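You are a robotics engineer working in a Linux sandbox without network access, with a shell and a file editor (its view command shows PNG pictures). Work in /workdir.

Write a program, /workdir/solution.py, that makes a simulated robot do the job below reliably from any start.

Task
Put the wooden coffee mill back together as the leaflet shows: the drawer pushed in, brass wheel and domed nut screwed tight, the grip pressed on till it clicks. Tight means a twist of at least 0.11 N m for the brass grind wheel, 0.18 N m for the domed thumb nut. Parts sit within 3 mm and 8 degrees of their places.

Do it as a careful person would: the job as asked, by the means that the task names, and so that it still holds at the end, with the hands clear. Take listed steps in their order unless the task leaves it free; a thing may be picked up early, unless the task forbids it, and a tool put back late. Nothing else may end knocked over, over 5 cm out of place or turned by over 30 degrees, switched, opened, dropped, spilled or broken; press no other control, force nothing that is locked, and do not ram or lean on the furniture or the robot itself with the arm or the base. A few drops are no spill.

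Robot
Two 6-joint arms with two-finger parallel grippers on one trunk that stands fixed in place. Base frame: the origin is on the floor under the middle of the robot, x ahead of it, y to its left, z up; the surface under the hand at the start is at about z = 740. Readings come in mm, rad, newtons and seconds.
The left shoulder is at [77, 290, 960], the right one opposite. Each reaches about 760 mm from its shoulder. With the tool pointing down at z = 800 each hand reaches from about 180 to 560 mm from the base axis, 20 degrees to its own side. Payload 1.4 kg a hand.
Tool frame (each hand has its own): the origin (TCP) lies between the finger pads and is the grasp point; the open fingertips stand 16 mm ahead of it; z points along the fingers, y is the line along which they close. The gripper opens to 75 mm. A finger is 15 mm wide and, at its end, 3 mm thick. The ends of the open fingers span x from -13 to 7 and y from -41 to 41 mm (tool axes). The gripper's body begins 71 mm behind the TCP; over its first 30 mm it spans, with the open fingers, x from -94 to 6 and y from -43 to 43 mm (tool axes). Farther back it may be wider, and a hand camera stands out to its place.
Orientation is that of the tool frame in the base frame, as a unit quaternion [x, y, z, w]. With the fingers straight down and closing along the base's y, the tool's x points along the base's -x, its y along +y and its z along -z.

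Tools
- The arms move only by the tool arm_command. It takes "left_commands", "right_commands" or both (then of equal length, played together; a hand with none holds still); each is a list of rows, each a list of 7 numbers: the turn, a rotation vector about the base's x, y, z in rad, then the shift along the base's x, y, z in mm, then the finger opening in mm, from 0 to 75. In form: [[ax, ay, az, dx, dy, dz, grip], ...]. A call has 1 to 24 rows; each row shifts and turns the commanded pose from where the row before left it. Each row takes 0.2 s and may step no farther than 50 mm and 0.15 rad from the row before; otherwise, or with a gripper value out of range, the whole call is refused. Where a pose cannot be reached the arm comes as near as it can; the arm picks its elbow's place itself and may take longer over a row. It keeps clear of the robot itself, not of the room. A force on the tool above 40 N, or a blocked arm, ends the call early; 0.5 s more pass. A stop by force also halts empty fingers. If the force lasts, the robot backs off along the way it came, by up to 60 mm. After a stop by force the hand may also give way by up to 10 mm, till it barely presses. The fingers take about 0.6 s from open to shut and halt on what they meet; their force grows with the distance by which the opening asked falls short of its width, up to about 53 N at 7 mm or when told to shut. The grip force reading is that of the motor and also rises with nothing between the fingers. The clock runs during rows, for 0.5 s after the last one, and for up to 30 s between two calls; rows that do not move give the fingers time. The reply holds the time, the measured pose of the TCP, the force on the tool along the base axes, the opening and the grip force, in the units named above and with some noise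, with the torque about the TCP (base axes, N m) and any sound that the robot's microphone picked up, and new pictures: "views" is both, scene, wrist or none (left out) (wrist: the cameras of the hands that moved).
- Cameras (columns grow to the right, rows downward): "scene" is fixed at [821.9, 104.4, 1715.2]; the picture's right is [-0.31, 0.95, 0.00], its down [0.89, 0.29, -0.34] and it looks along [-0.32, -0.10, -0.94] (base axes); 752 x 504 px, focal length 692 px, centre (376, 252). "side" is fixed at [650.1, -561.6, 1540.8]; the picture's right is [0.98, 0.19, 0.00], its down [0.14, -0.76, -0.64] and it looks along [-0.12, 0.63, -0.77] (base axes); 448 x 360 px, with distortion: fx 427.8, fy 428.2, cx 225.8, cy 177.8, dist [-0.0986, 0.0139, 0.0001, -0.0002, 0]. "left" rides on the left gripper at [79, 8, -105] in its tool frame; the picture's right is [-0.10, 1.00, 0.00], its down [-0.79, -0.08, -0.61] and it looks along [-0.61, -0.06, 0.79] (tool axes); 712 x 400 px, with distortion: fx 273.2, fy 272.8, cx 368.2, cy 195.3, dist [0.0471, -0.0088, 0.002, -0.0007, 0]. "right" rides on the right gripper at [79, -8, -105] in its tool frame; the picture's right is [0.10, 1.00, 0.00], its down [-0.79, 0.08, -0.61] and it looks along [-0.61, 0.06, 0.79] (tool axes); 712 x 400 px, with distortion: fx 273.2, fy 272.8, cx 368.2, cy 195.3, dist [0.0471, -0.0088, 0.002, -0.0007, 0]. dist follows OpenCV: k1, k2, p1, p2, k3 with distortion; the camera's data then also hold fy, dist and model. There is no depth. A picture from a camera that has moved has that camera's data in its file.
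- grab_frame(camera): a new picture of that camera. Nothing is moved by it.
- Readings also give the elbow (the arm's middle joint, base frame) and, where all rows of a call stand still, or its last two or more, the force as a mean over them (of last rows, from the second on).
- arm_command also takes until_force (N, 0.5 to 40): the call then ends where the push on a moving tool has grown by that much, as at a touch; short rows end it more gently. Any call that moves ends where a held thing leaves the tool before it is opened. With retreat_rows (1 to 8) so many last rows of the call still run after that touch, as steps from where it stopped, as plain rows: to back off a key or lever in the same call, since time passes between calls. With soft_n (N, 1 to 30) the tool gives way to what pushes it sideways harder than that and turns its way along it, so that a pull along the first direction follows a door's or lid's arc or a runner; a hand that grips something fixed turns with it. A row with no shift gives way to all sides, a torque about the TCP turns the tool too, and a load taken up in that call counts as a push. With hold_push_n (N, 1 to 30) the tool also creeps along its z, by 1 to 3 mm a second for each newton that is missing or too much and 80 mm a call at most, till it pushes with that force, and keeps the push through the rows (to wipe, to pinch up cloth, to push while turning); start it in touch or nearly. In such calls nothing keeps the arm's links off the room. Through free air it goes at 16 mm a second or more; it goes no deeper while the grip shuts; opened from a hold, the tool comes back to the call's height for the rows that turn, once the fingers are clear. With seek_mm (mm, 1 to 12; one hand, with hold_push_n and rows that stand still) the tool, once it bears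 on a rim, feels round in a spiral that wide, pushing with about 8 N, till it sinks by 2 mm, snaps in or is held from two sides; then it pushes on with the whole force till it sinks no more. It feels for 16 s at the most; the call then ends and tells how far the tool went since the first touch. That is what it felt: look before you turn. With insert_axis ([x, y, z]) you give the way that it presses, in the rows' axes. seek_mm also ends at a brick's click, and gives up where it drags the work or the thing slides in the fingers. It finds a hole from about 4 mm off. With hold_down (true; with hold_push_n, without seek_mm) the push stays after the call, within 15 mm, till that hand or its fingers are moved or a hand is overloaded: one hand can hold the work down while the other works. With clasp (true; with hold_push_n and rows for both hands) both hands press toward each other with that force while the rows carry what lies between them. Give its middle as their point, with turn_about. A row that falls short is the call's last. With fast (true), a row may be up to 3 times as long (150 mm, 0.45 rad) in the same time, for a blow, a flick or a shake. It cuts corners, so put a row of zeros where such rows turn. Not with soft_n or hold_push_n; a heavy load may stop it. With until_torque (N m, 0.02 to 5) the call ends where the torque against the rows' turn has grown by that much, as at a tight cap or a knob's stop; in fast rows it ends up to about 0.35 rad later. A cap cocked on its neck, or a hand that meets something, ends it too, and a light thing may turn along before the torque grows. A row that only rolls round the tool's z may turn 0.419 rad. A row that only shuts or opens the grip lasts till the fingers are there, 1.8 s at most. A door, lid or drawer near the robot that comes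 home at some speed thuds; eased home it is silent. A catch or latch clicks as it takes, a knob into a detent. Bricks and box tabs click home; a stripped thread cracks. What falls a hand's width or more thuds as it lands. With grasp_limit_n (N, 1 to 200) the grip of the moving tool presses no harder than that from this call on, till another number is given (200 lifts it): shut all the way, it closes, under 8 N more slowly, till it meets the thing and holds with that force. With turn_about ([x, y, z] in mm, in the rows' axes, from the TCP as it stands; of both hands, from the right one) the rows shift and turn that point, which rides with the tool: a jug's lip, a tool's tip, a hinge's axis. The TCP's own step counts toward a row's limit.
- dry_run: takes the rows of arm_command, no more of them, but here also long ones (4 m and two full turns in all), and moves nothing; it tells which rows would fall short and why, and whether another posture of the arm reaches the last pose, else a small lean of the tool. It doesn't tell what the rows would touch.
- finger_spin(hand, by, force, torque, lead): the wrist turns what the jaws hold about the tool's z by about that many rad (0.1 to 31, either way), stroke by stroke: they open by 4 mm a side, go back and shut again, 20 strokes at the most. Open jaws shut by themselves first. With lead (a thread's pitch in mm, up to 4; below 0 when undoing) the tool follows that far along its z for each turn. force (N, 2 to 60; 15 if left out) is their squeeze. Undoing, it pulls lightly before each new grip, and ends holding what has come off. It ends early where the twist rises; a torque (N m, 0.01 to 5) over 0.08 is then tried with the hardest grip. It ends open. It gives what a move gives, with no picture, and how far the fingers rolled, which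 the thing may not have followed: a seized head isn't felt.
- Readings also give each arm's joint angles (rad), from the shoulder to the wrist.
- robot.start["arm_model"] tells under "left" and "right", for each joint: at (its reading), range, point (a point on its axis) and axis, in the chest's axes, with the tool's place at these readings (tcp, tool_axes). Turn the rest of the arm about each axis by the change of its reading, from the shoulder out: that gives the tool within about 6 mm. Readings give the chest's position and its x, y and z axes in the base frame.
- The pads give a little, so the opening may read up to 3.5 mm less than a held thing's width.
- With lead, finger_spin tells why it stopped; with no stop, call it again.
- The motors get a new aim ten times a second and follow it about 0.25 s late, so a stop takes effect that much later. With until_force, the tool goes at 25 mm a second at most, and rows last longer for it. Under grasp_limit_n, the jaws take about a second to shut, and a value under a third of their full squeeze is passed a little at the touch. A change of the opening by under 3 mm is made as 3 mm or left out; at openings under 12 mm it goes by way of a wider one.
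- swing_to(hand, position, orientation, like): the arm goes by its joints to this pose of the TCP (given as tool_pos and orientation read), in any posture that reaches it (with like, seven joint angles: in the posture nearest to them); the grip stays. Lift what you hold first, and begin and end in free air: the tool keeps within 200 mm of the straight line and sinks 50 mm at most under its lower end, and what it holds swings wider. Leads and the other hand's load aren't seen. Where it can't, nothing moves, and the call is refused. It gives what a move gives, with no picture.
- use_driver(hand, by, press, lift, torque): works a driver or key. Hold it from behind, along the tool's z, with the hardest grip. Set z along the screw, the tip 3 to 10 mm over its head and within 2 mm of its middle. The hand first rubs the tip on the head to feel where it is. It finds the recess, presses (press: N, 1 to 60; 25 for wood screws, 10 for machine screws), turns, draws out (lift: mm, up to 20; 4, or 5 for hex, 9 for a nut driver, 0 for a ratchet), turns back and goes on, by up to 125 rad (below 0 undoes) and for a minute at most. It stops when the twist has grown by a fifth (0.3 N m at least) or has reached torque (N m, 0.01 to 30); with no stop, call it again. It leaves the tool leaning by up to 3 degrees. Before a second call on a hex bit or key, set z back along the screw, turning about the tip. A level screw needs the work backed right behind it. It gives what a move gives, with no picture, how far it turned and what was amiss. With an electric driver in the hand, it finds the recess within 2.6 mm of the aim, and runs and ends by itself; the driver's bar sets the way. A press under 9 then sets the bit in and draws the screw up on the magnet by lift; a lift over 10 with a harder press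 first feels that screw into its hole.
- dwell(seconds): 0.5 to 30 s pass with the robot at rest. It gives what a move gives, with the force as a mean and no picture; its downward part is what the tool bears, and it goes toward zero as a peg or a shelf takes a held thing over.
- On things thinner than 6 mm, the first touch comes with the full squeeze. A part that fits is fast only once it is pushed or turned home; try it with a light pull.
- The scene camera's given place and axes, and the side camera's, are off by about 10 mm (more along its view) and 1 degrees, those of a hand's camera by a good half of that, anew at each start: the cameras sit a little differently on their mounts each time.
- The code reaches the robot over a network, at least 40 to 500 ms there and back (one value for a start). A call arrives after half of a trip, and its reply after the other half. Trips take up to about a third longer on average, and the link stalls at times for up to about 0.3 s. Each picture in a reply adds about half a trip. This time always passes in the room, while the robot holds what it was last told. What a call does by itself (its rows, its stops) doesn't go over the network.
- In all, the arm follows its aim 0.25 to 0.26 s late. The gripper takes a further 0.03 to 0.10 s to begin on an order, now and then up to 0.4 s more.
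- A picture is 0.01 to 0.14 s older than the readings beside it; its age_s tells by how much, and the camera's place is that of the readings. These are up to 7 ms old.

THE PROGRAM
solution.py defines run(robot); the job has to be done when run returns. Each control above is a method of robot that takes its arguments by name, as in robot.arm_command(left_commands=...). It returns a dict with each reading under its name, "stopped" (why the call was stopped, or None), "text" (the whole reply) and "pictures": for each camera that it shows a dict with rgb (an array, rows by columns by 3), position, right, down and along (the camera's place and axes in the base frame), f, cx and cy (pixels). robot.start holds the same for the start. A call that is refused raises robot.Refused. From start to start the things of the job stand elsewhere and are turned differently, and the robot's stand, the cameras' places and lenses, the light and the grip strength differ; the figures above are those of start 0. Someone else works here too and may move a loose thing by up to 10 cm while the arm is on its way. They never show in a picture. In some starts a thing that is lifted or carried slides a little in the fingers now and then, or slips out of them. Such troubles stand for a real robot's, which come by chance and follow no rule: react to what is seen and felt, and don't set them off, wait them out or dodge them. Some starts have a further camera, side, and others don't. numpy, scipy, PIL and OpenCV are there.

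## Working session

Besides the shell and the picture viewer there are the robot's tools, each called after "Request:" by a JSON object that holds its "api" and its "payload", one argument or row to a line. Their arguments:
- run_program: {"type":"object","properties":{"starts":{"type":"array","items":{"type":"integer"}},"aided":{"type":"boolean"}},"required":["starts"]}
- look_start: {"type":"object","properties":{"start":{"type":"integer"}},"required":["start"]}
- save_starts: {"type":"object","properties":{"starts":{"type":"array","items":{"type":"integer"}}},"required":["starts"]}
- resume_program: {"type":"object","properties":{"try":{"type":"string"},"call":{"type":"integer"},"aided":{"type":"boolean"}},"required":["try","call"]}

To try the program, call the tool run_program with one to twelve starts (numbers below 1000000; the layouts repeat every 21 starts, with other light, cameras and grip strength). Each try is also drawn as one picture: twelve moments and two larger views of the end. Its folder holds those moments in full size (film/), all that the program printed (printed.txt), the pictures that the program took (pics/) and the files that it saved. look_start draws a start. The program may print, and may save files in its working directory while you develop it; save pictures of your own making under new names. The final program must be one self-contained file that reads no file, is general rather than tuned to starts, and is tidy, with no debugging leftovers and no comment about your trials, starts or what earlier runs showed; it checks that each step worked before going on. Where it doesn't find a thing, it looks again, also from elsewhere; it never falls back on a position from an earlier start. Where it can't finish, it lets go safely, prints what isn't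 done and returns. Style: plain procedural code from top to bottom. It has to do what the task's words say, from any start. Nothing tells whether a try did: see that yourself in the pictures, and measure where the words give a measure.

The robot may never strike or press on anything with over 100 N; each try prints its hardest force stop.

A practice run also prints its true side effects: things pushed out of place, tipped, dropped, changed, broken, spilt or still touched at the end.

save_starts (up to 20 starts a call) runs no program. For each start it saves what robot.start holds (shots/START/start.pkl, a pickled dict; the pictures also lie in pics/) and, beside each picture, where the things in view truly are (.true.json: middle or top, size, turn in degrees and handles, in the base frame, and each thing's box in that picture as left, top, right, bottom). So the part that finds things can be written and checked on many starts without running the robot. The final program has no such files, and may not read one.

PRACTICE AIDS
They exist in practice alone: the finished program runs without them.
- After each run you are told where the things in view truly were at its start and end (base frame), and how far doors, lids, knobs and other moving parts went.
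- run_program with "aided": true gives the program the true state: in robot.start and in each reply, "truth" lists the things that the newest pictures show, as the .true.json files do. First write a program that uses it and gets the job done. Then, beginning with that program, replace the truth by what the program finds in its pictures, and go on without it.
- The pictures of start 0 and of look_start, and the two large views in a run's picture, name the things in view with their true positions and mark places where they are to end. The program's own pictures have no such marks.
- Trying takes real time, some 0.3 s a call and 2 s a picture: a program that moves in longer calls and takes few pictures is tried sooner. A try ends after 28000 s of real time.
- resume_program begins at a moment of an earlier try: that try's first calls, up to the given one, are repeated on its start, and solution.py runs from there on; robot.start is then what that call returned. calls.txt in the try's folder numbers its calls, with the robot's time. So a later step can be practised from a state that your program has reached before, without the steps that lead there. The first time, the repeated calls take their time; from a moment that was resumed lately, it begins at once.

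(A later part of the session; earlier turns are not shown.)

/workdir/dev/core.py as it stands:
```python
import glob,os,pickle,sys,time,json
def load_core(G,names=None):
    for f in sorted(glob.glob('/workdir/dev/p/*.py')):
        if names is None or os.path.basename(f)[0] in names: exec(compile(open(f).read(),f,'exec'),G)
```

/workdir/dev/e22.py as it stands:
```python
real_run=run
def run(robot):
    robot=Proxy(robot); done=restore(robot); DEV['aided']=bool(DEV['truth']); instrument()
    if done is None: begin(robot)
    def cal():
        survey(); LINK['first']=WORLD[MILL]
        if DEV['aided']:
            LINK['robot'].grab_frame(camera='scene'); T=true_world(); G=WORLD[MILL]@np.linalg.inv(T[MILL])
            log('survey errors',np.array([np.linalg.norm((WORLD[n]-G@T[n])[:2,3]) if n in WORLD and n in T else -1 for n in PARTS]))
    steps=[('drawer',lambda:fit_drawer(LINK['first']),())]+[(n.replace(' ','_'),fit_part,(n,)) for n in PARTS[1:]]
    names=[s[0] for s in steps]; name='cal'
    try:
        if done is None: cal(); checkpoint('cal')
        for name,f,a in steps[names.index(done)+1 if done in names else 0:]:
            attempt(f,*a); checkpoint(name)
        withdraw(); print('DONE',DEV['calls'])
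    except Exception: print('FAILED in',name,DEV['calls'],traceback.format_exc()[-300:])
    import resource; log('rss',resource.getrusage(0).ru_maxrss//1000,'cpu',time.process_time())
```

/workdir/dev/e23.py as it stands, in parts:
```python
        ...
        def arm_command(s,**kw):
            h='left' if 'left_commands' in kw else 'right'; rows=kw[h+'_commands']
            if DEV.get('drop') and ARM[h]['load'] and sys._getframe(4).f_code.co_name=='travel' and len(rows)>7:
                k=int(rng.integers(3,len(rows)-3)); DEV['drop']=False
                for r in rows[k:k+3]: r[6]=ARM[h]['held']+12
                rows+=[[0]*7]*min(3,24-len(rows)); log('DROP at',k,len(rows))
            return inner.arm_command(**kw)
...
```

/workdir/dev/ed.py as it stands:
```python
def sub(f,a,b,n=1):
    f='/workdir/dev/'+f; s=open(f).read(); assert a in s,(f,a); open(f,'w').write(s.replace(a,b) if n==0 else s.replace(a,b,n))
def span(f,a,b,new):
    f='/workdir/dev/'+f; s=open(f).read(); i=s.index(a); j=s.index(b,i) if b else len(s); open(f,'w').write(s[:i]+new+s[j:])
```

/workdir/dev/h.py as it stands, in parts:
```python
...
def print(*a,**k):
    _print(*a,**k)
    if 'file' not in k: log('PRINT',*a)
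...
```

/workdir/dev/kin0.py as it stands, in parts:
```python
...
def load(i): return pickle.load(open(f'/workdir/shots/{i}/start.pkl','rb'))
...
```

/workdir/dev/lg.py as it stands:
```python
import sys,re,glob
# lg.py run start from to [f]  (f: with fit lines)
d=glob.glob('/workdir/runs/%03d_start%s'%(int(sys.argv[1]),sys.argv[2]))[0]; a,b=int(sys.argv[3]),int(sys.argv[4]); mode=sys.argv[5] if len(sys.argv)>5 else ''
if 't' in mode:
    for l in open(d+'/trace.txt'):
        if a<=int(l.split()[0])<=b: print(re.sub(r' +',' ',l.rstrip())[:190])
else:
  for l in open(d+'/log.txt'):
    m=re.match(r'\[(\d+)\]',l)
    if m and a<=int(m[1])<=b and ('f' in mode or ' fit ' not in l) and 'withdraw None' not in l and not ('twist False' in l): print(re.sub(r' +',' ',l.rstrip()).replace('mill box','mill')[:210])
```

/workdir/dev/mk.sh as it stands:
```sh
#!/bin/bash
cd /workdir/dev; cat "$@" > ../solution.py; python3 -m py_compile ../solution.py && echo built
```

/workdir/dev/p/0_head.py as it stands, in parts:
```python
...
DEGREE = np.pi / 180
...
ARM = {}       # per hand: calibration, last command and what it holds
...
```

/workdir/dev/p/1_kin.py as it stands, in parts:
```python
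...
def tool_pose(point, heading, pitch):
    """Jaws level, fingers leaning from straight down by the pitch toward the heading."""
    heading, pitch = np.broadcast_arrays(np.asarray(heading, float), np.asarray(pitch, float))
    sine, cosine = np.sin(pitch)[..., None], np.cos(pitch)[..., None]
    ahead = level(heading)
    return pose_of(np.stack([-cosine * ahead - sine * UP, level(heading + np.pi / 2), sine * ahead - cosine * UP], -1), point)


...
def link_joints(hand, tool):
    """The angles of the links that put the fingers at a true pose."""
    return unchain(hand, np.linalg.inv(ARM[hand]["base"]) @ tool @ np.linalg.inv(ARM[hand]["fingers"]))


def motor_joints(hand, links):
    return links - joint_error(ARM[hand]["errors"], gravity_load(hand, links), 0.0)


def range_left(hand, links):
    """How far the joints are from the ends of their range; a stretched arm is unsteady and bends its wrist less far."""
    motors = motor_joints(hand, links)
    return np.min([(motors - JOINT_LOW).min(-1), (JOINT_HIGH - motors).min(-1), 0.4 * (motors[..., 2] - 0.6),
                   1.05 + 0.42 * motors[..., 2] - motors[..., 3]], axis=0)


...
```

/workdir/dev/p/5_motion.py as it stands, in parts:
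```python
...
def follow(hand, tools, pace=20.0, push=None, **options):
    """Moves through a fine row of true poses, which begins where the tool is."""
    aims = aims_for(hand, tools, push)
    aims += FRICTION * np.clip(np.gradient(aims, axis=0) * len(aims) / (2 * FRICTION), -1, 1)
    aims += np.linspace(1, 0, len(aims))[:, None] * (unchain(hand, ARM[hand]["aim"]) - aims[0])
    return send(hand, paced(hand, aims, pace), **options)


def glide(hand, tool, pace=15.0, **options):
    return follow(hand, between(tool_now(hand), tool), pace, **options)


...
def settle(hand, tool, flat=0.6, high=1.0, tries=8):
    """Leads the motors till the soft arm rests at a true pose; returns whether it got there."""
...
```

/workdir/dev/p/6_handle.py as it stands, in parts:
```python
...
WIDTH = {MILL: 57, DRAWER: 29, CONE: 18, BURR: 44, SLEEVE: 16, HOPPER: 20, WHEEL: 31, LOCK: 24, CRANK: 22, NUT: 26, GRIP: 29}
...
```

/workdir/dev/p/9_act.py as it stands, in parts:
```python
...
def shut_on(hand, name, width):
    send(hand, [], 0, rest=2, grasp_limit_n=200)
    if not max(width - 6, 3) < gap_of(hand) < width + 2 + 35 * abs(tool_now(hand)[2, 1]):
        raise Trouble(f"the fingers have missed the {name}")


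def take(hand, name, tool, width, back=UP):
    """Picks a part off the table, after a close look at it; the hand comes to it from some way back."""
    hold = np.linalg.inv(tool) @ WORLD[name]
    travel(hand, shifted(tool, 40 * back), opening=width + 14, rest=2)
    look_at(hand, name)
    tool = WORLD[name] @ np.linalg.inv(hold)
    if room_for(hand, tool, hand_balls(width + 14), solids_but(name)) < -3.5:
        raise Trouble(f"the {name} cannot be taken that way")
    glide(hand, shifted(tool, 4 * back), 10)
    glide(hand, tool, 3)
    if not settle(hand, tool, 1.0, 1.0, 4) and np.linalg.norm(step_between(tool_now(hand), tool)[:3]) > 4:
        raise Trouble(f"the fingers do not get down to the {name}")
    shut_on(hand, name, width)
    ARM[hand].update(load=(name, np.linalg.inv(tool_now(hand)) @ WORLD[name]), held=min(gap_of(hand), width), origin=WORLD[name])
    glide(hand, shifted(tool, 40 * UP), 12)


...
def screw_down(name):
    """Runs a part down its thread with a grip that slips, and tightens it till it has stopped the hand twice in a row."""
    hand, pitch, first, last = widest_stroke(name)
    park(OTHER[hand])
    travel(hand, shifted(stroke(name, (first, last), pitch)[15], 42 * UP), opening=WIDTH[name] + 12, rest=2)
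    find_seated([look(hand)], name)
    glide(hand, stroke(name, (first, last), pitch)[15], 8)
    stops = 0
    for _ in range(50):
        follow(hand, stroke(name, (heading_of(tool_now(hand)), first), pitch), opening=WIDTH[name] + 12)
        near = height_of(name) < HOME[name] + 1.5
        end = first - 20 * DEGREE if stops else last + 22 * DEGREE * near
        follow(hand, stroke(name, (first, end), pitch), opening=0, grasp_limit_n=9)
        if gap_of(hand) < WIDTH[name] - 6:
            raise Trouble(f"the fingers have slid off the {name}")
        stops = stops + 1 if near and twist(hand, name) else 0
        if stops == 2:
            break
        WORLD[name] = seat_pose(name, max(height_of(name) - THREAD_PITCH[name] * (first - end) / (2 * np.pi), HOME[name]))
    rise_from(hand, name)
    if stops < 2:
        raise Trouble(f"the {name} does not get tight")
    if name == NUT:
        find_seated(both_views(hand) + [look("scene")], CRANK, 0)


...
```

```bash
cd /workdir/dev; python3 lg.py 54 25 262 297 t | grep " r "; python3 lg.py 54 25 330 340 t | grep " r "; for s in 23 28 32; do c=$(grep "took hopper" /workdir/runs/054_start$s/log.txt | sed 's/\[\([0-9]*\)\].*/\1/'); python3 lg.py 54 $s $((c+2)) $((c+32)) t | grep " r " | cut -c1-110| awk 'NR%2==1'; echo; done
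```

```text
262 settle g r 6 t 602.0 [468.9 -4.2 955.9] hd 39 p 41 lag [-1. 0.2 -2.2] 0.6 F [1.2 0.3 0.2] gap 14.4 55.8
263 settle g r 2 t 603.0 [470.3 -4.7 957.3] hd 39 p 42 lag [-1.2 0.2 -1.7] 0.5 F [-0.9 -0.3 -0.4] gap 14.4 55.8
264 follow glide r 7 t 605.0 [469.6 -4.7 952. ] hd 39 p 42 lag [-0.3 0.1 3.7] 0.3 F [ 0. -0.4 0.1] gap 14.4 55.7
265 follow glide r 6 t 606.8 [470.3 -4.3 943.5] hd 39 p 42 lag [0.4 0.6 3.1] 0.3 F [-1. 0.2 0.5] gap 14.4 55.8
266 follow glide r 6 t 608.6 [470. -5.1 933.7] hd 39 p 42 lag [ 0.1 -0.1 3.2] 0.1 F [0.4 0. 0.1] gap 14.4 56.0
267 follow glide r 7 t 610.6 [469.9 -4.9 923.5] hd 39 p 42 lag [ 0.2 -0. 3.1] 0.3 F [-0.2 0.9 0.5] gap 14.4 56.1
268 follow glide r 6 t 612.4 [469.8 -4.4 914.1] hd 39 p 42 lag [0.2 0.5 3.7] 0.1 F [ 0. -0.3 1.1] gap 14.4 55.6
269 follow glide r 6 t 614.2 [470.1 -3.7 905. ] hd 39 p 42 lag [0.5 1.3 4.6] 0.4 F [-0.9 1.2 -0.3] gap 14.4 56.1
270 follow glide r 6 t 616.0 [470. -3.2 897. ] hd 39 p 42 lag [0.5 1.9 6.5] 0.6 F [0. 0.3 0.5] gap 14.4 56.3
271 follow glide r 6 t 617.8 [470.2 -3.4 894.3] hd 39 p 42 lag [ 0.5 2. 13.8] 1.0 F [-1.7 -0.6 3.9] gap 14.4 56.9
272 follow feel_in r 17 t 621.9 [470.2 -3.3 893.4] hd 39 p 42 lag [-0.8 1.1 7.6] 0.6 F [-1. -0.4 1. ] gap 14.4 55.8
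273 follow feel_in r 21 t 626.6 [470.6 -3.4 890.7] hd 39 p 42 lag [-0.3 0.9 5.8] 0.4 F [-1.6 0.5 1.5] gap 14.4 55.6
274 follow feel_in r 13 t 629.9 [471.6 -4.8 885.5] hd 40 p 42 lag [0.2 0.3 3.3] 0.7 F [0.1 1.1 0.3] gap 14.4 55.7
275 follow feel_in r 13 t 633.1 [470.7 -3.5 881.1] hd 39 p 42 lag [-0.2 0.9 -0.9] 0.2 F [0.2 0.9 0.1] gap 14.4 55.9
276 follow glide r 7 t 635.1 [470.5 -3.4 877.9] hd 39 p 42 lag [1.1 1.7 7.3] 0.6 F [-0.3 0.7 0.4] gap 14.4 56.2
277 follow glide r 5 t 636.7 [470.1 -3. 873.6] hd 39 p 42 lag [0.9 2. 8. ] 0.7 F [-0.2 0.1 0.3] gap 14.4 56.1
278 follow feel_in r 17 t 640.7 [470.2 -3.1 872.6] hd 39 p 42 lag [-0.6 1.3 7.6] 0.8 F [-2. -1.6 3.9] gap 14.4 55.8
280 let_go rise_from r 2 t 642.0 [470.5 -3.3 869.3] hd 39 p 42 lag [-0.4 1.1 4.3] 0.6 F [-1. 0.3 -0.4] gap 26.5 0.0
281 follow glide r 11 t 644.8 [470.6 -3.5 953.8] hd 39 p 42 lag [-0.4 -0.5 -4.4] 0.6 F [ 0.6 -0.2 -0.5] gap 26.5 0.0
287 follow travel r 3 t 651.5 [468.3 5.2 963.2] hd 40 p 44 lag [ 0.2 -0.3 -1.9] 0.8 F [0.3 0. 0.4] gap 26.5 0.1
288 follow travel r 18 t 655.7 [ 390.6 -400. 1020.6] hd 0 p 20 lag [ 0.7 -0.1 -1.8] 0.6 F [ 0.2 0.6 -0.2] gap 26.5 0.1
290 follow travel r 18 t 660.8 [ 459.9 -228.1 834.7] hd 76 p 37 lag [-0.1 -1.7 1.2] 0.4 F [-0.5 -0.4 -0.1] gap 33.5 0.0
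292 follow glide r 8 t 663.4 [ 461.3 -227. 800.5] hd 75 p 37 lag [1. 0.2 2.6] 0.5 F [ 0. 0.1 -0.4] gap 33.5 0.0
293 follow glide r 5 t 665.0 [ 462.5 -227.9 796.8] hd 75 p 37 lag [-0.7 -0.2 1.2] 0.3 F [-0.5 0.3 0.5] gap 33.5 0.0
294 shut_on g r 3 t 666.4 [ 463. -227.7 797. ] hd 75 p 37 lag [-0.2 -0. 1.4] 0.3 F [-0.7 0.3 0.6] gap 19.5 56.0
295 follow glide r 8 t 668.6 [ 463.1 -228.2 837.2] hd 75 p 37 lag [-3.6 -2. -6. ] 1.0 F [ 0. -0.1 -1.3] gap 19.5 55.8
296 follow travel r 10 t 671.5 [ 508.8 -162.7 929.2] hd 77 p 39 jaw -8 lag [-3.7 -1.8 -7.7] 1.5 F [ 0.7 -0.4 -0.8] gap 19.5 56.7
297 follow travel r 18 t 675.7 [ 475.5 -4.3 1016.3] hd 78 p 37 lag [-1.2 -2.7 -3.7] 0.9 F [-0.6 -0.7 -1.6] gap 19.5 56.0
330 follow glide r 8 t 742.9 [481.9 -15.8 937.1] hd 75 p 37 lag [ 2.9 -3.8 1.2] 0.8 F [ 0.7 -0.1 -0.9] gap 32.0 0.1
331 follow travel r 17 t 746.9 [ 392.2 -404.5 1024. ] hd -0 p 19 lag [ 5. -3. 4.4] 0.5 F [-0.7 0. -0.7] gap 32.0 0.2
334 follow travel r 17 t 756.5 [418.4 -85.2 908.6] hd 60 p 43 lag [ 5.7 -4.4 8.3] 0.4 F [-0.2 -0.1 0.2] gap 74.9 0.1
339 follow travel r 15 t 765.1 [ 393.7 -405.1 1027.3] hd -0 p 20 lag [ 4.5 -2.9 4.6] 0.6 F [-0.2 0.7 0. ] gap 74.9 0.1
256 follow travel r 5 t 522.1 [ 444.8 -10.6 1015.3] hd 50 p 37 lag [-2.2 -2.7 -3.6] 1.5 F [-0.5 0.1 -0.5] gap 
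261 settle g r 3 t 531.5 [443.9 -8.2 991.6] hd 52 p 37 lag [-2.8 -1.3 -6.7] 1.9 F [-0.6 -0.4 -2.3] gap 19.7 60
263 follow glide r 6 t 534.3 [444.5 -9.6 987.4] hd 52 p 37 lag [-2.8 -2.6 -4.2] 1.4 F [-1.2 -0.3 -2.3] gap 19.
265 follow glide r 7 t 538.1 [444.3 -8. 970.9] hd 52 p 37 lag [-3. -1.4 -2.9] 1.4 F [-0.3 -0.9 -1.2] gap 19.7 
267 follow glide r 7 t 542.1 [444.1 -8.5 950.2] hd 52 p 37 lag [-2.9 -2.5 -3.1] 1.3 F [ 0.1 -0.3 -0.3] gap 19.
269 follow glide r 6 t 545.9 [444.7 -9.4 930.7] hd 52 p 37 lag [-3. -2.6 -1.9] 1.2 F [ 0.5 1.1 -0.6] gap 19.7 
271 follow glide r 7 t 549.9 [444.8 -9.4 909.2] hd 52 p 37 lag [-3. -2.3 -3.1] 1.2 F [ 0.1 0.2 -2.6] gap 19.7 
273 follow glide r 6 t 553.7 [443.6 -8.9 888. ] hd 52 p 37 lag [-3.7 -2.5 -4.2] 1.2 F [ 0.1 0. -1.9] gap 19.7 
276 let_go rise_from r 2 t 556.7 [447.5 -7. 887.7] hd 52 p 38 lag [-0.8 -0.5 -0.5] 0.6 F [-0.2 0.7 0. ] gap 31
283 follow travel r 17 t 569.5 [ 389.1 -400.7 1017.6] hd 0 p 20 lag [ 1.5 0.1 -2.1] 0.4 F [ 1.1 0.3 -0.5] gap 

274 follow travel r 18 t 679.3 [ 468.9 -12.7 1014.8] hd 82 p 37 lag [-0.8 -1.6 -3.2] 0.8 F [-0.5 -0.3 0.1] gap
279 settle g r 4 t 691.1 [468.1 -13.4 994. ] hd 81 p 37 lag [-1.1 -1.2 -7.3] 1.4 F [ 1. 1.1 -1. ] gap 19.6 53.
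281 follow glide r 6 t 695.3 [467.5 -13.8 979.6] hd 81 p 37 lag [-2. -1.9 -6.5] 1.3 F [ 0. 0.3 -1.9] gap 19.6 
283 follow glide r 6 t 699.8 [467.1 -13.8 958.2] hd 81 p 37 lag [-2.3 -2.3 -7.7] 1.5 F [ 0.5 0.7 -0.3] gap 19.
285 follow glide r 7 t 704.4 [467.4 -12.3 940.5] hd 81 p 37 lag [-2.1 -1. -3.7] 0.9 F [-0.5 -0.5 -0.6] gap 19.
287 follow glide r 7 t 709.0 [466.8 -13.5 919.9] hd 81 p 37 lag [-2.9 -2. -2.9] 1.0 F [-0.2 -1.2 -1.1] gap 19.
289 follow glide r 7 t 713.5 [468.2 -13.4 901. ] hd 81 p 37 lag [-1.7 -1.7 -1.7] 0.9 F [-0.4 -0.7 -0.9] gap 19
291 follow glide r 4 t 717.3 [467.7 -12.4 887.8] hd 81 p 38 lag [-2.4 -0.8 -1.4] 0.7 F [0.4 0. 0.5] gap 19.6 5
294 follow glide r 9 t 722.2 [468. -12.1 957.7] hd 81 p 37 lag [ 0. 0.2 -1.9] 0.1 F [-0.2 0.5 -0.1] gap 31.8 0

264 follow travel r 8 t 553.7 [ 476.6 -39.4 1015.1] hd 61 p 40 lag [-1.8 -2.7 -7.3] 1.6 F [ 0. -0.6 -0.4] gap 
269 settle g r 4 t 563.9 [474.2 -39.1 992.2] hd 57 p 40 lag [-2.2 -2.5 -8.4] 2.0 F [ 0.1 0.3 -1.6] gap 19.5 59
271 settle g r 2 t 566.0 [475.3 -38.2 995.8] hd 56 p 40 lag [-3. -2.3 -4.8] 1.4 F [-0.6 0.1 -1.3] gap 19.5 58.
273 follow glide r 6 t 569.6 [475.6 -38.4 982.2] hd 56 p 40 lag [-2.4 -2.3 -3.2] 1.3 F [ 0. -1. 0.2] gap 19.5 
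275 follow glide r 7 t 573.8 [474.3 -37.3 961.5] hd 56 p 40 lag [-3.5 -1.7 -2.8] 1.0 F [-0.3 0.4 -0.7] gap 19.
277 follow glide r 6 t 577.7 [474.5 -38. 940.7] hd 56 p 40 lag [-3.5 -2.2 -3.2] 1.0 F [ 0.4 -0.6 -1. ] gap 19.
279 follow glide r 6 t 581.3 [475.3 -38.5 921.4] hd 56 p 40 lag [-3.1 -2.3 -2.6] 1.0 F [ 0. 0.2 -1. ] gap 19.5
281 follow glide r 7 t 585.4 [475.3 -37.9 904.4] hd 56 p 40 lag [-2.9 -2.2 0.3] 1.0 F [-2.2 -1.8 3.2] gap 19.5
283 follow feel_in r 20 t 592.1 [474. -38.6 893.4] hd 56 p 40 lag [-5.4 -3.2 -9.4] 2.0 F [ 0.3 -0.1 -0.5] gap 
286 let_go rise_from r 2 t 595.7 [475.6 -37.7 887.8] hd 56 p 40 lag [-2.6 -2.1 -1.3] 1.5 F [ 0.7 -0.2 -0.4] ga
293 follow travel r 17 t 608.8 [ 389. -398.9 1017. ] hd -0 p 19 lag [ 1.4 0.9 -2.7] 0.5 F [-0.4 -0.6 0.2] gap 
```

```bash
cd /workdir/dev; cat > t78.py <<'E'
from lay import *
f=pickle.load(open('/workdir/runs/054_start25/fit_323_hopper.pkl','rb')) if os.path.exists('/workdir/runs/054_start25/fit_323_hopper.pkl') else pickle.load(open('/workdir/runs/054_start25/fit_323_box.pkl','rb'))
ARM.update(f['ARM']); np.set_printoptions(precision=3)
for z in (992,940,894,889,885):
    l=link_joints('right',tool_pose([476,-6.8,z],75*DEGREE,37*DEGREE)); print(z,motor_joints('right',l),range_left('right',l))
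s=pickle.load(open('/workdir/shots/60/start.pkl','rb'))
print(s['arm_model']['right'])
E
python3 t78.py | cut -c1-1800
```

```text
992 [ 0.548  0.61   1.039  1.001  0.427 -0.672] 0.17572939972816168
940 [ 0.549  0.597  1.267  0.786  0.427 -0.672] 0.26689122091346035
894 [ 0.549  0.624  1.409  0.618  0.427 -0.671] 0.32340354134131344
889 [ 0.549  0.629  1.421  0.601  0.427 -0.671] 0.3285005226369575
885 [ 0.549  0.633  1.431  0.587  0.427 -0.671] 0.3324431409917656
{'at': [-0.55554, 0.0747, 0.0, 1.68791, 1.37323, 1.57813, -0.55344], 'range': [[-2.58309, 3.01942], [-1.53589, 2.05949], [0.0, 0.0], [0.03491, 3.05433], [-1.53589, 1.53589], [0.03491, 3.10669], [-2.05949, 2.05949]], 'point': [[60.0, -300.0, -40.9], [77.0, -310.5, 0.0], [77.0, -310.5, 0.0], [93.7, -320.9, 263.3], [307.8, -453.8, 275.4], [341.7, -474.9, 201.7], [308.2, -454.4, 166.1]], 'axis': [[0.0, 0.0, 1.0], [0.5274, 0.8496, 0.0], [0.0, 0.0, 0.0], [0.5274, 0.8496, 0.0], [0.5274, 0.8496, 0.0], [-0.8496, 0.5274, -0.0057], [0.001, -0.0092, -1.0]], 'slides': [False, False, False, False, False, False, False], 'tcp': [264.3, -455.5, 35.1], 'tool_axes': [[-1.0, 0.0022, -0.001], [0.0022, 1.0, -0.0092], [0.001, -0.0092, -1.0]]}
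```

```bash
cd /workdir/dev; cat > ../solution.py <<'E'
def run(robot):
    print({k:v for k,v in robot.start.items() if k not in('pictures','truth','text','arm_model') and not k.startswith('left')})
    r=robot.arm_command(right_commands=[[0,0,0,0,0,0,32]]*3)
    print(r['right_tool_pos'])
E
```

```text
(no output)
```

Request:
{"api": "resume_program", "payload": {
  "try": "054_start25",
  "call": 316
}}

```text
start 25: the program ran to its end; ended at 719 s after 1 calls; force stops 0; side effects: none; picture: runs/055_start25/film.png
truly, at the start (base frame, mm): table mill box middle [464.0, 9.0, 835.0], turned 95.0 degrees; cone burr middle [641.0, 3.0, 753.0], turned 61.0 degrees; ring burr middle [456.0, -99.0, 750.0], turned 87.0 degrees; white sleeve middle [534.0, -237.0, 751.0], turned 67.0 degrees; green hopper middle [452.0, -217.0, 764.0], turned 91.0 degrees; red lock ring middle [482.0, 209.0, 744.0], turned 79.0 degrees; black crank middle [538.0, 175.0, 751.0], turned 91.0 degrees; grounds tray middle [707.0, -144.0, 759.0], turned 22.0 degrees; brass grind wheel middle [452.0, 121.0, 746.0], turned 123.0 degrees; domed thumb nut middle [607.0, 90.0, 751.0], turned 126.0 degrees; wooden crank grip middle [724.0, 163.0, 759.0], turned 91.0 degrees; leaflet middle [267.0, -3.0, 873.0], turned 90.0 degrees; leaflet middle [261.0, -620.0, 873.0], turned 90.0 degrees; blue clock rim middle [490.0, -415.0, 749.0], turned 90.0 degrees; tide clock case middle [515.0, -620.0, 760.0], turned 90.0 degrees; clock cell middle [644.0, -485.0, 755.0], turned 90.0 degrees
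truly, at the end (base frame, mm): table mill box middle [462.0, 7.0, 835.0], turned 94.0 degrees; cone burr middle [462.0, 7.0, 838.0], turned 80.0 degrees; ring burr middle [462.0, 6.0, 835.0], turned 71.0 degrees; white sleeve middle [462.0, 7.0, 862.0], turned 122.0 degrees; green hopper middle [463.0, 7.0, 855.0], turned 97.0 degrees; red lock ring middle [482.0, 209.0, 744.0], turned 79.0 degrees; black crank middle [538.0, 175.0, 751.0], turned 91.0 degrees; grounds tray middle [483.0, 8.0, 773.0], turned 94.0 degrees; brass grind wheel middle [452.0, 121.0, 746.0], turned 123.0 degrees; domed thumb nut middle [607.0, 90.0, 751.0], turned 126.0 degrees; wooden crank grip middle [724.0, 163.0, 759.0], turned 91.0 degrees; leaflet middle [267.0, -2.0, 873.0], turned 90.0 degrees; blue clock rim middle [490.0, -415.0, 749.0], turned 90.0 degrees; red clock hand middle [634.0, -393.0, 746.0], turned 160.0 degrees
{'stopped': None, 'time_s': 717.6, 'right_tool_pos': [463.7, 0.7, 890.4], 'right_orientation': [-0.584, 0.745, 0.196, 0.254], 'right_force': [-0.9, 0.1, -1.8], 'right_torque': [-0.02, -0.01, 0.01], 'right_finger_gap': 19.5, 'right_grasp_force': 56.1, 'right_joint angles': [0.548, 0.621, 0.0, 1.433, 0.588, 1.133, -0.667], 'right_elbow': [207.9, -210.1, 1175.0], "right joints allow a turn about the tool's z of": [2.793, 0.0], 'chest position': [0.0, 0.1, 960.1], 'chest axes': [[1.0, 0.0, 0.0], [0.0, 1.0, 0.0], [0.0, 0.0, 1.0]]}
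[465.5, 1.1, 891.9]
```

```bash
cd /workdir/dev; cat > ../solution.py <<'E'
def run(robot):
    print(robot.start['right_tool_pos'],robot.start['stopped'],[k for k in robot.start if not k.startswith(('left_','right_'))])
    r=robot.arm_command(right_commands=[[0,0,0,0,0,0,32]]*3)
    r=robot.arm_command(right_commands=[[0,0,0,0,0,10,32]]*8+[[0,0,0,0,0,0,32]]*2)
    print(r['right_tool_pos'])
E
```

```text
(no output)
```

Request:
{"api": "resume_program", "payload": {
  "try": "054_start25",
  "call": 316
}}

```text
start 25: the program ran to its end; ended at 722 s after 2 calls; force stops 0; side effects: none; picture: runs/056_start25/film.png
truly, at the start (base frame, mm): table mill box middle [464.0, 9.0, 835.0], turned 95.0 degrees; cone burr middle [641.0, 3.0, 753.0], turned 61.0 degrees; ring burr middle [456.0, -99.0, 750.0], turned 87.0 degrees; white sleeve middle [534.0, -237.0, 751.0], turned 67.0 degrees; green hopper middle [452.0, -217.0, 764.0], turned 91.0 degrees; red lock ring middle [482.0, 209.0, 744.0], turned 79.0 degrees; black crank middle [538.0, 175.0, 751.0], turned 91.0 degrees; grounds tray middle [707.0, -144.0, 759.0], turned 22.0 degrees; brass grind wheel middle [452.0, 121.0, 746.0], turned 123.0 degrees; domed thumb nut middle [607.0, 90.0, 751.0], turned 126.0 degrees; wooden crank grip middle [724.0, 163.0, 759.0], turned 91.0 degrees; leaflet middle [267.0, -3.0, 873.0], turned 90.0 degrees; leaflet middle [261.0, -620.0, 873.0], turned 90.0 degrees; blue clock rim middle [490.0, -415.0, 749.0], turned 90.0 degrees; tide clock case middle [515.0, -620.0, 760.0], turned 90.0 degrees; clock cell middle [644.0, -485.0, 755.0], turned 90.0 degrees
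truly, at the end (base frame, mm): table mill box middle [462.0, 7.0, 835.0], turned 94.0 degrees; cone burr middle [462.0, 7.0, 838.0], turned 80.0 degrees; ring burr middle [462.0, 6.0, 835.0], turned 71.0 degrees; white sleeve middle [462.0, 7.0, 862.0], turned 122.0 degrees; green hopper middle [463.0, 7.0, 855.0], turned 97.0 degrees; red lock ring middle [482.0, 209.0, 744.0], turned 79.0 degrees; black crank middle [538.0, 175.0, 751.0], turned 91.0 degrees; grounds tray middle [483.0, 8.0, 773.0], turned 94.0 degrees; brass grind wheel middle [452.0, 121.0, 746.0], turned 123.0 degrees; domed thumb nut middle [607.0, 90.0, 751.0], turned 126.0 degrees; wooden crank grip middle [724.0, 163.0, 759.0], turned 91.0 degrees; leaflet middle [267.0, -2.0, 873.0], turned 90.0 degrees
[463.7, 0.7, 890.4] None ['stopped', 'text', 'time_s', "right joints allow a turn about the tool's z of", 'chest position', 'chest axes', 'pictures', 'arm_model']
[468.1, 1.9, 971.2]
```

```bash
cd /workdir/dev; cat > t79.py <<'E'
import re,glob,numpy as np
np.set_printoptions(precision=1,suppress=True,linewidth=170)
for f in sorted(glob.glob('/workdir/runs/05[34]*/trace.txt')+glob.glob('/workdir/runs/049*/trace.txt')):
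    o=''
    for h in 'lr':
        L=[]
        for l in open(f):
            m=re.match(r'(\d+) follow travel %s \d+ t \S+ \[(.*?)\] hd (\S+) p (\S+) lag \[(.*?)\] (\S+)'%h,l)
            if m:
                p=np.array(m[2].split(),float)
                if np.linalg.norm(abs(p)-[390,400,1020])<12: L.append([*map(float,m[5].split()),float(m[6])])
        L=np.array(L); n=np.linalg.norm(L[:,:3],axis=1); o+=' | %s mean %s max %.1f %.1f 2nd %.1f'%(h,L[:,:3].mean(0),n.max(),L[:,3].max(),np.sort(n)[-2])
    print(f[14:25],o)
E
python3 t79.py
```

```text
049_start11  | l mean [ 0.7 -1.3 -0.9] max 4.0 1.3 2nd 3.5 | r mean [ 0.9  0.8 -1.2] max 4.2 0.8 2nd 4.0
049_start14  | l mean [ 1.  -0.8 -1.2] max 3.9 0.7 2nd 3.1 | r mean [ 0.3  0.8 -0.5] max 2.9 0.8 2nd 2.8
049_start16  | l mean [-0.5 -2.1  0.8] max 4.8 1.6 2nd 3.8 | r mean [ 0.5  0.6 -1. ] max 3.9 0.7 2nd 3.5
049_start17  | l mean [ 0.7 -0.9 -1.3] max 3.6 0.6 2nd 3.4 | r mean [ 0.4  0.9 -1. ] max 3.1 0.7 2nd 2.3
049_start18  | l mean [ 0.6 -0.3 -0.8] max 3.2 0.8 2nd 3.0 | r mean [ 0.8  1.1 -0. ] max 4.1 0.5 2nd 3.5
049_start19  | l mean [ 0.3 -0.5 -0.6] max 3.0 0.5 2nd 2.3 | r mean [ 0.3  0.3 -0.6] max 3.1 0.7 2nd 2.2
049_start2/  | l mean [ 0.5 -1.1 -0.5] max 4.3 0.8 2nd 3.4 | r mean [ 0.6  0.6 -1.4] max 4.2 0.6 2nd 4.2
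049_start4/  | l mean [ 0.3 -1.5 -1.9] max 5.0 0.7 2nd 3.8 | r mean [ 0.6  0.4 -1.4] max 4.5 0.7 2nd 4.4
049_start7/  | l mean [ 1.1 -0.6 -0.8] max 4.0 0.5 2nd 3.3 | r mean [ 0.1  1.1 -0.6] max 3.9 0.6 2nd 2.9
053_start21  | l mean [ 0.8 -0.7 -1.3] max 4.1 0.8 2nd 3.5 | r mean [ 0.4  0.8 -1.1] max 3.2 0.7 2nd 2.9
053_start22  | l mean [ 0.9 -1.  -1.2] max 3.6 0.7 2nd 3.5 | r mean [ 0.5  0.9 -1.2] max 2.9 0.9 2nd 2.8
053_start24  | l mean [ 0.5 -0.7 -0.9] max 4.1 0.5 2nd 3.1 | r mean [ 0.6  0.8 -0.7] max 4.3 1.2 2nd 4.1
053_start26  | l mean [-0.3 -1.1 -1.2] max 3.8 0.7 2nd 3.3 | r mean [ 0.5  0.5 -0.9] max 2.4 0.4 2nd 2.0
053_start27  | l mean [ 0.5 -1.2 -1.2] max 4.4 0.6 2nd 3.5 | r mean [ 0.4  1.3 -0.9] max 3.0 0.6 2nd 2.8
053_start29  | l mean [ 1.  -0.6 -1.3] max 3.8 0.6 2nd 3.4 | r mean [ 0.5  1.1 -0.9] max 6.0 1.3 2nd 5.6
053_start30  | l mean [ 0.4 -0.3 -1.1] max 4.2 0.9 2nd 3.4 | r mean [ 0.5  0.6 -0.6] max 3.4 0.9 2nd 3.2
053_start31  | l mean [ 1.1 -0.9 -0.6] max 4.0 0.5 2nd 3.2 | r mean [ 0.6  0.7 -1.1] max 4.0 0.7 2nd 4.0
053_start34  | l mean [ 0.6 -0.8 -0.9] max 2.9 0.6 2nd 2.6 | r mean [ 0.5  0.6 -0.9] max 2.8 0.6 2nd 2.7
053_start39  | l mean [ 0.7 -0.8 -1. ] max 3.6 0.6 2nd 2.6 | r mean [ 0.8  0.8 -1.1] max 4.3 0.6 2nd 3.3
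054_start23  | l mean [-0.5 -1.2 -1.3] max 5.1 0.8 2nd 4.8 | r mean [ 1.2  1.1 -0.5] max 4.1 0.7 2nd 3.3
054_start25  | l mean [ 0.6 -0.9 -1. ] max 3.5 0.7 2nd 3.4 | r mean [ 1.6 -0.2  0.3] max 7.3 0.7 2nd 7.1
054_start28  | l mean [ 0.4 -1.4 -1.6] max 6.0 0.6 2nd 5.0 | r mean [ 0.4  0.7 -1.2] max 4.1 0.6 2nd 3.1
054_start32  | l mean [ 0.4 -0.8 -1. ] max 2.1 0.6 2nd 1.9 | r mean [ 0.2  0.9 -1.2] max 3.2 0.7 2nd 2.9
054_start33  | l mean [ 1.2 -1.1 -1.1] max 5.2 0.9 2nd 4.4 | r mean [ 0.5  1.  -0.6] max 3.8 0.7 2nd 3.3
054_start35  | l mean [-0.2 -0.4 -1.5] max 5.1 0.7 2nd 4.0 | r mean [ 0.6  0.7 -0.9] max 3.2 0.7 2nd 3.0
054_start36  | l mean [ 1.2 -0.1 -1.1] max 4.8 0.7 2nd 4.1 | r mean [ 0.2  0.6 -1.1] max 3.7 0.7 2nd 3.7
054_start37  | l mean [ 0.4 -1.  -0.9] max 3.9 0.4 2nd 3.1 | r mean [ 0.7  0.8 -1.2] max 3.9 0.8 2nd 3.3
054_start38  | l mean [ 0.1 -0.5 -1. ] max 3.7 0.6 2nd 3.1 | r mean [ 0.6  0.6 -0.8] max 3.2 1.0 2nd 3.2
054_start40  | l mean [ 0.6 -0.7 -0.7] max 3.2 1.0 2nd 2.9 | r mean [ 0.1  1.  -0.8] max 2.9 0.7 2nd 2.6
```

```bash
cd /workdir/dev; cat > x.py <<'E'
from ed import *
sub('p/9_act.py',"""        end = first - 20 * DEGREE if stops else last + 22 * DEGREE * near
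""","""        # Fingers that slide far round a tight part climb off it.
        end = max(first - (20 if stops else 40) * DEGREE, last + 22 * DEGREE) if near else last
""")
sub('p/9_act.py',"""        glide(hand, tool, 3)
        shut_on(hand, name, WIDTH[name])
""","""        glide(hand, tool, 3)
        settle(hand, tool, 2.0, 2.0, 3)
        shut_on(hand, name, WIDTH[name])
""")
sub('p/9_act.py',"    for _ in range(50):\n        follow(hand, stroke","    for _ in range(60):\n        follow(hand, stroke")
E
python3 x.py; ./mk.sh p/*.py h.py e22.py
```

```text
built
```

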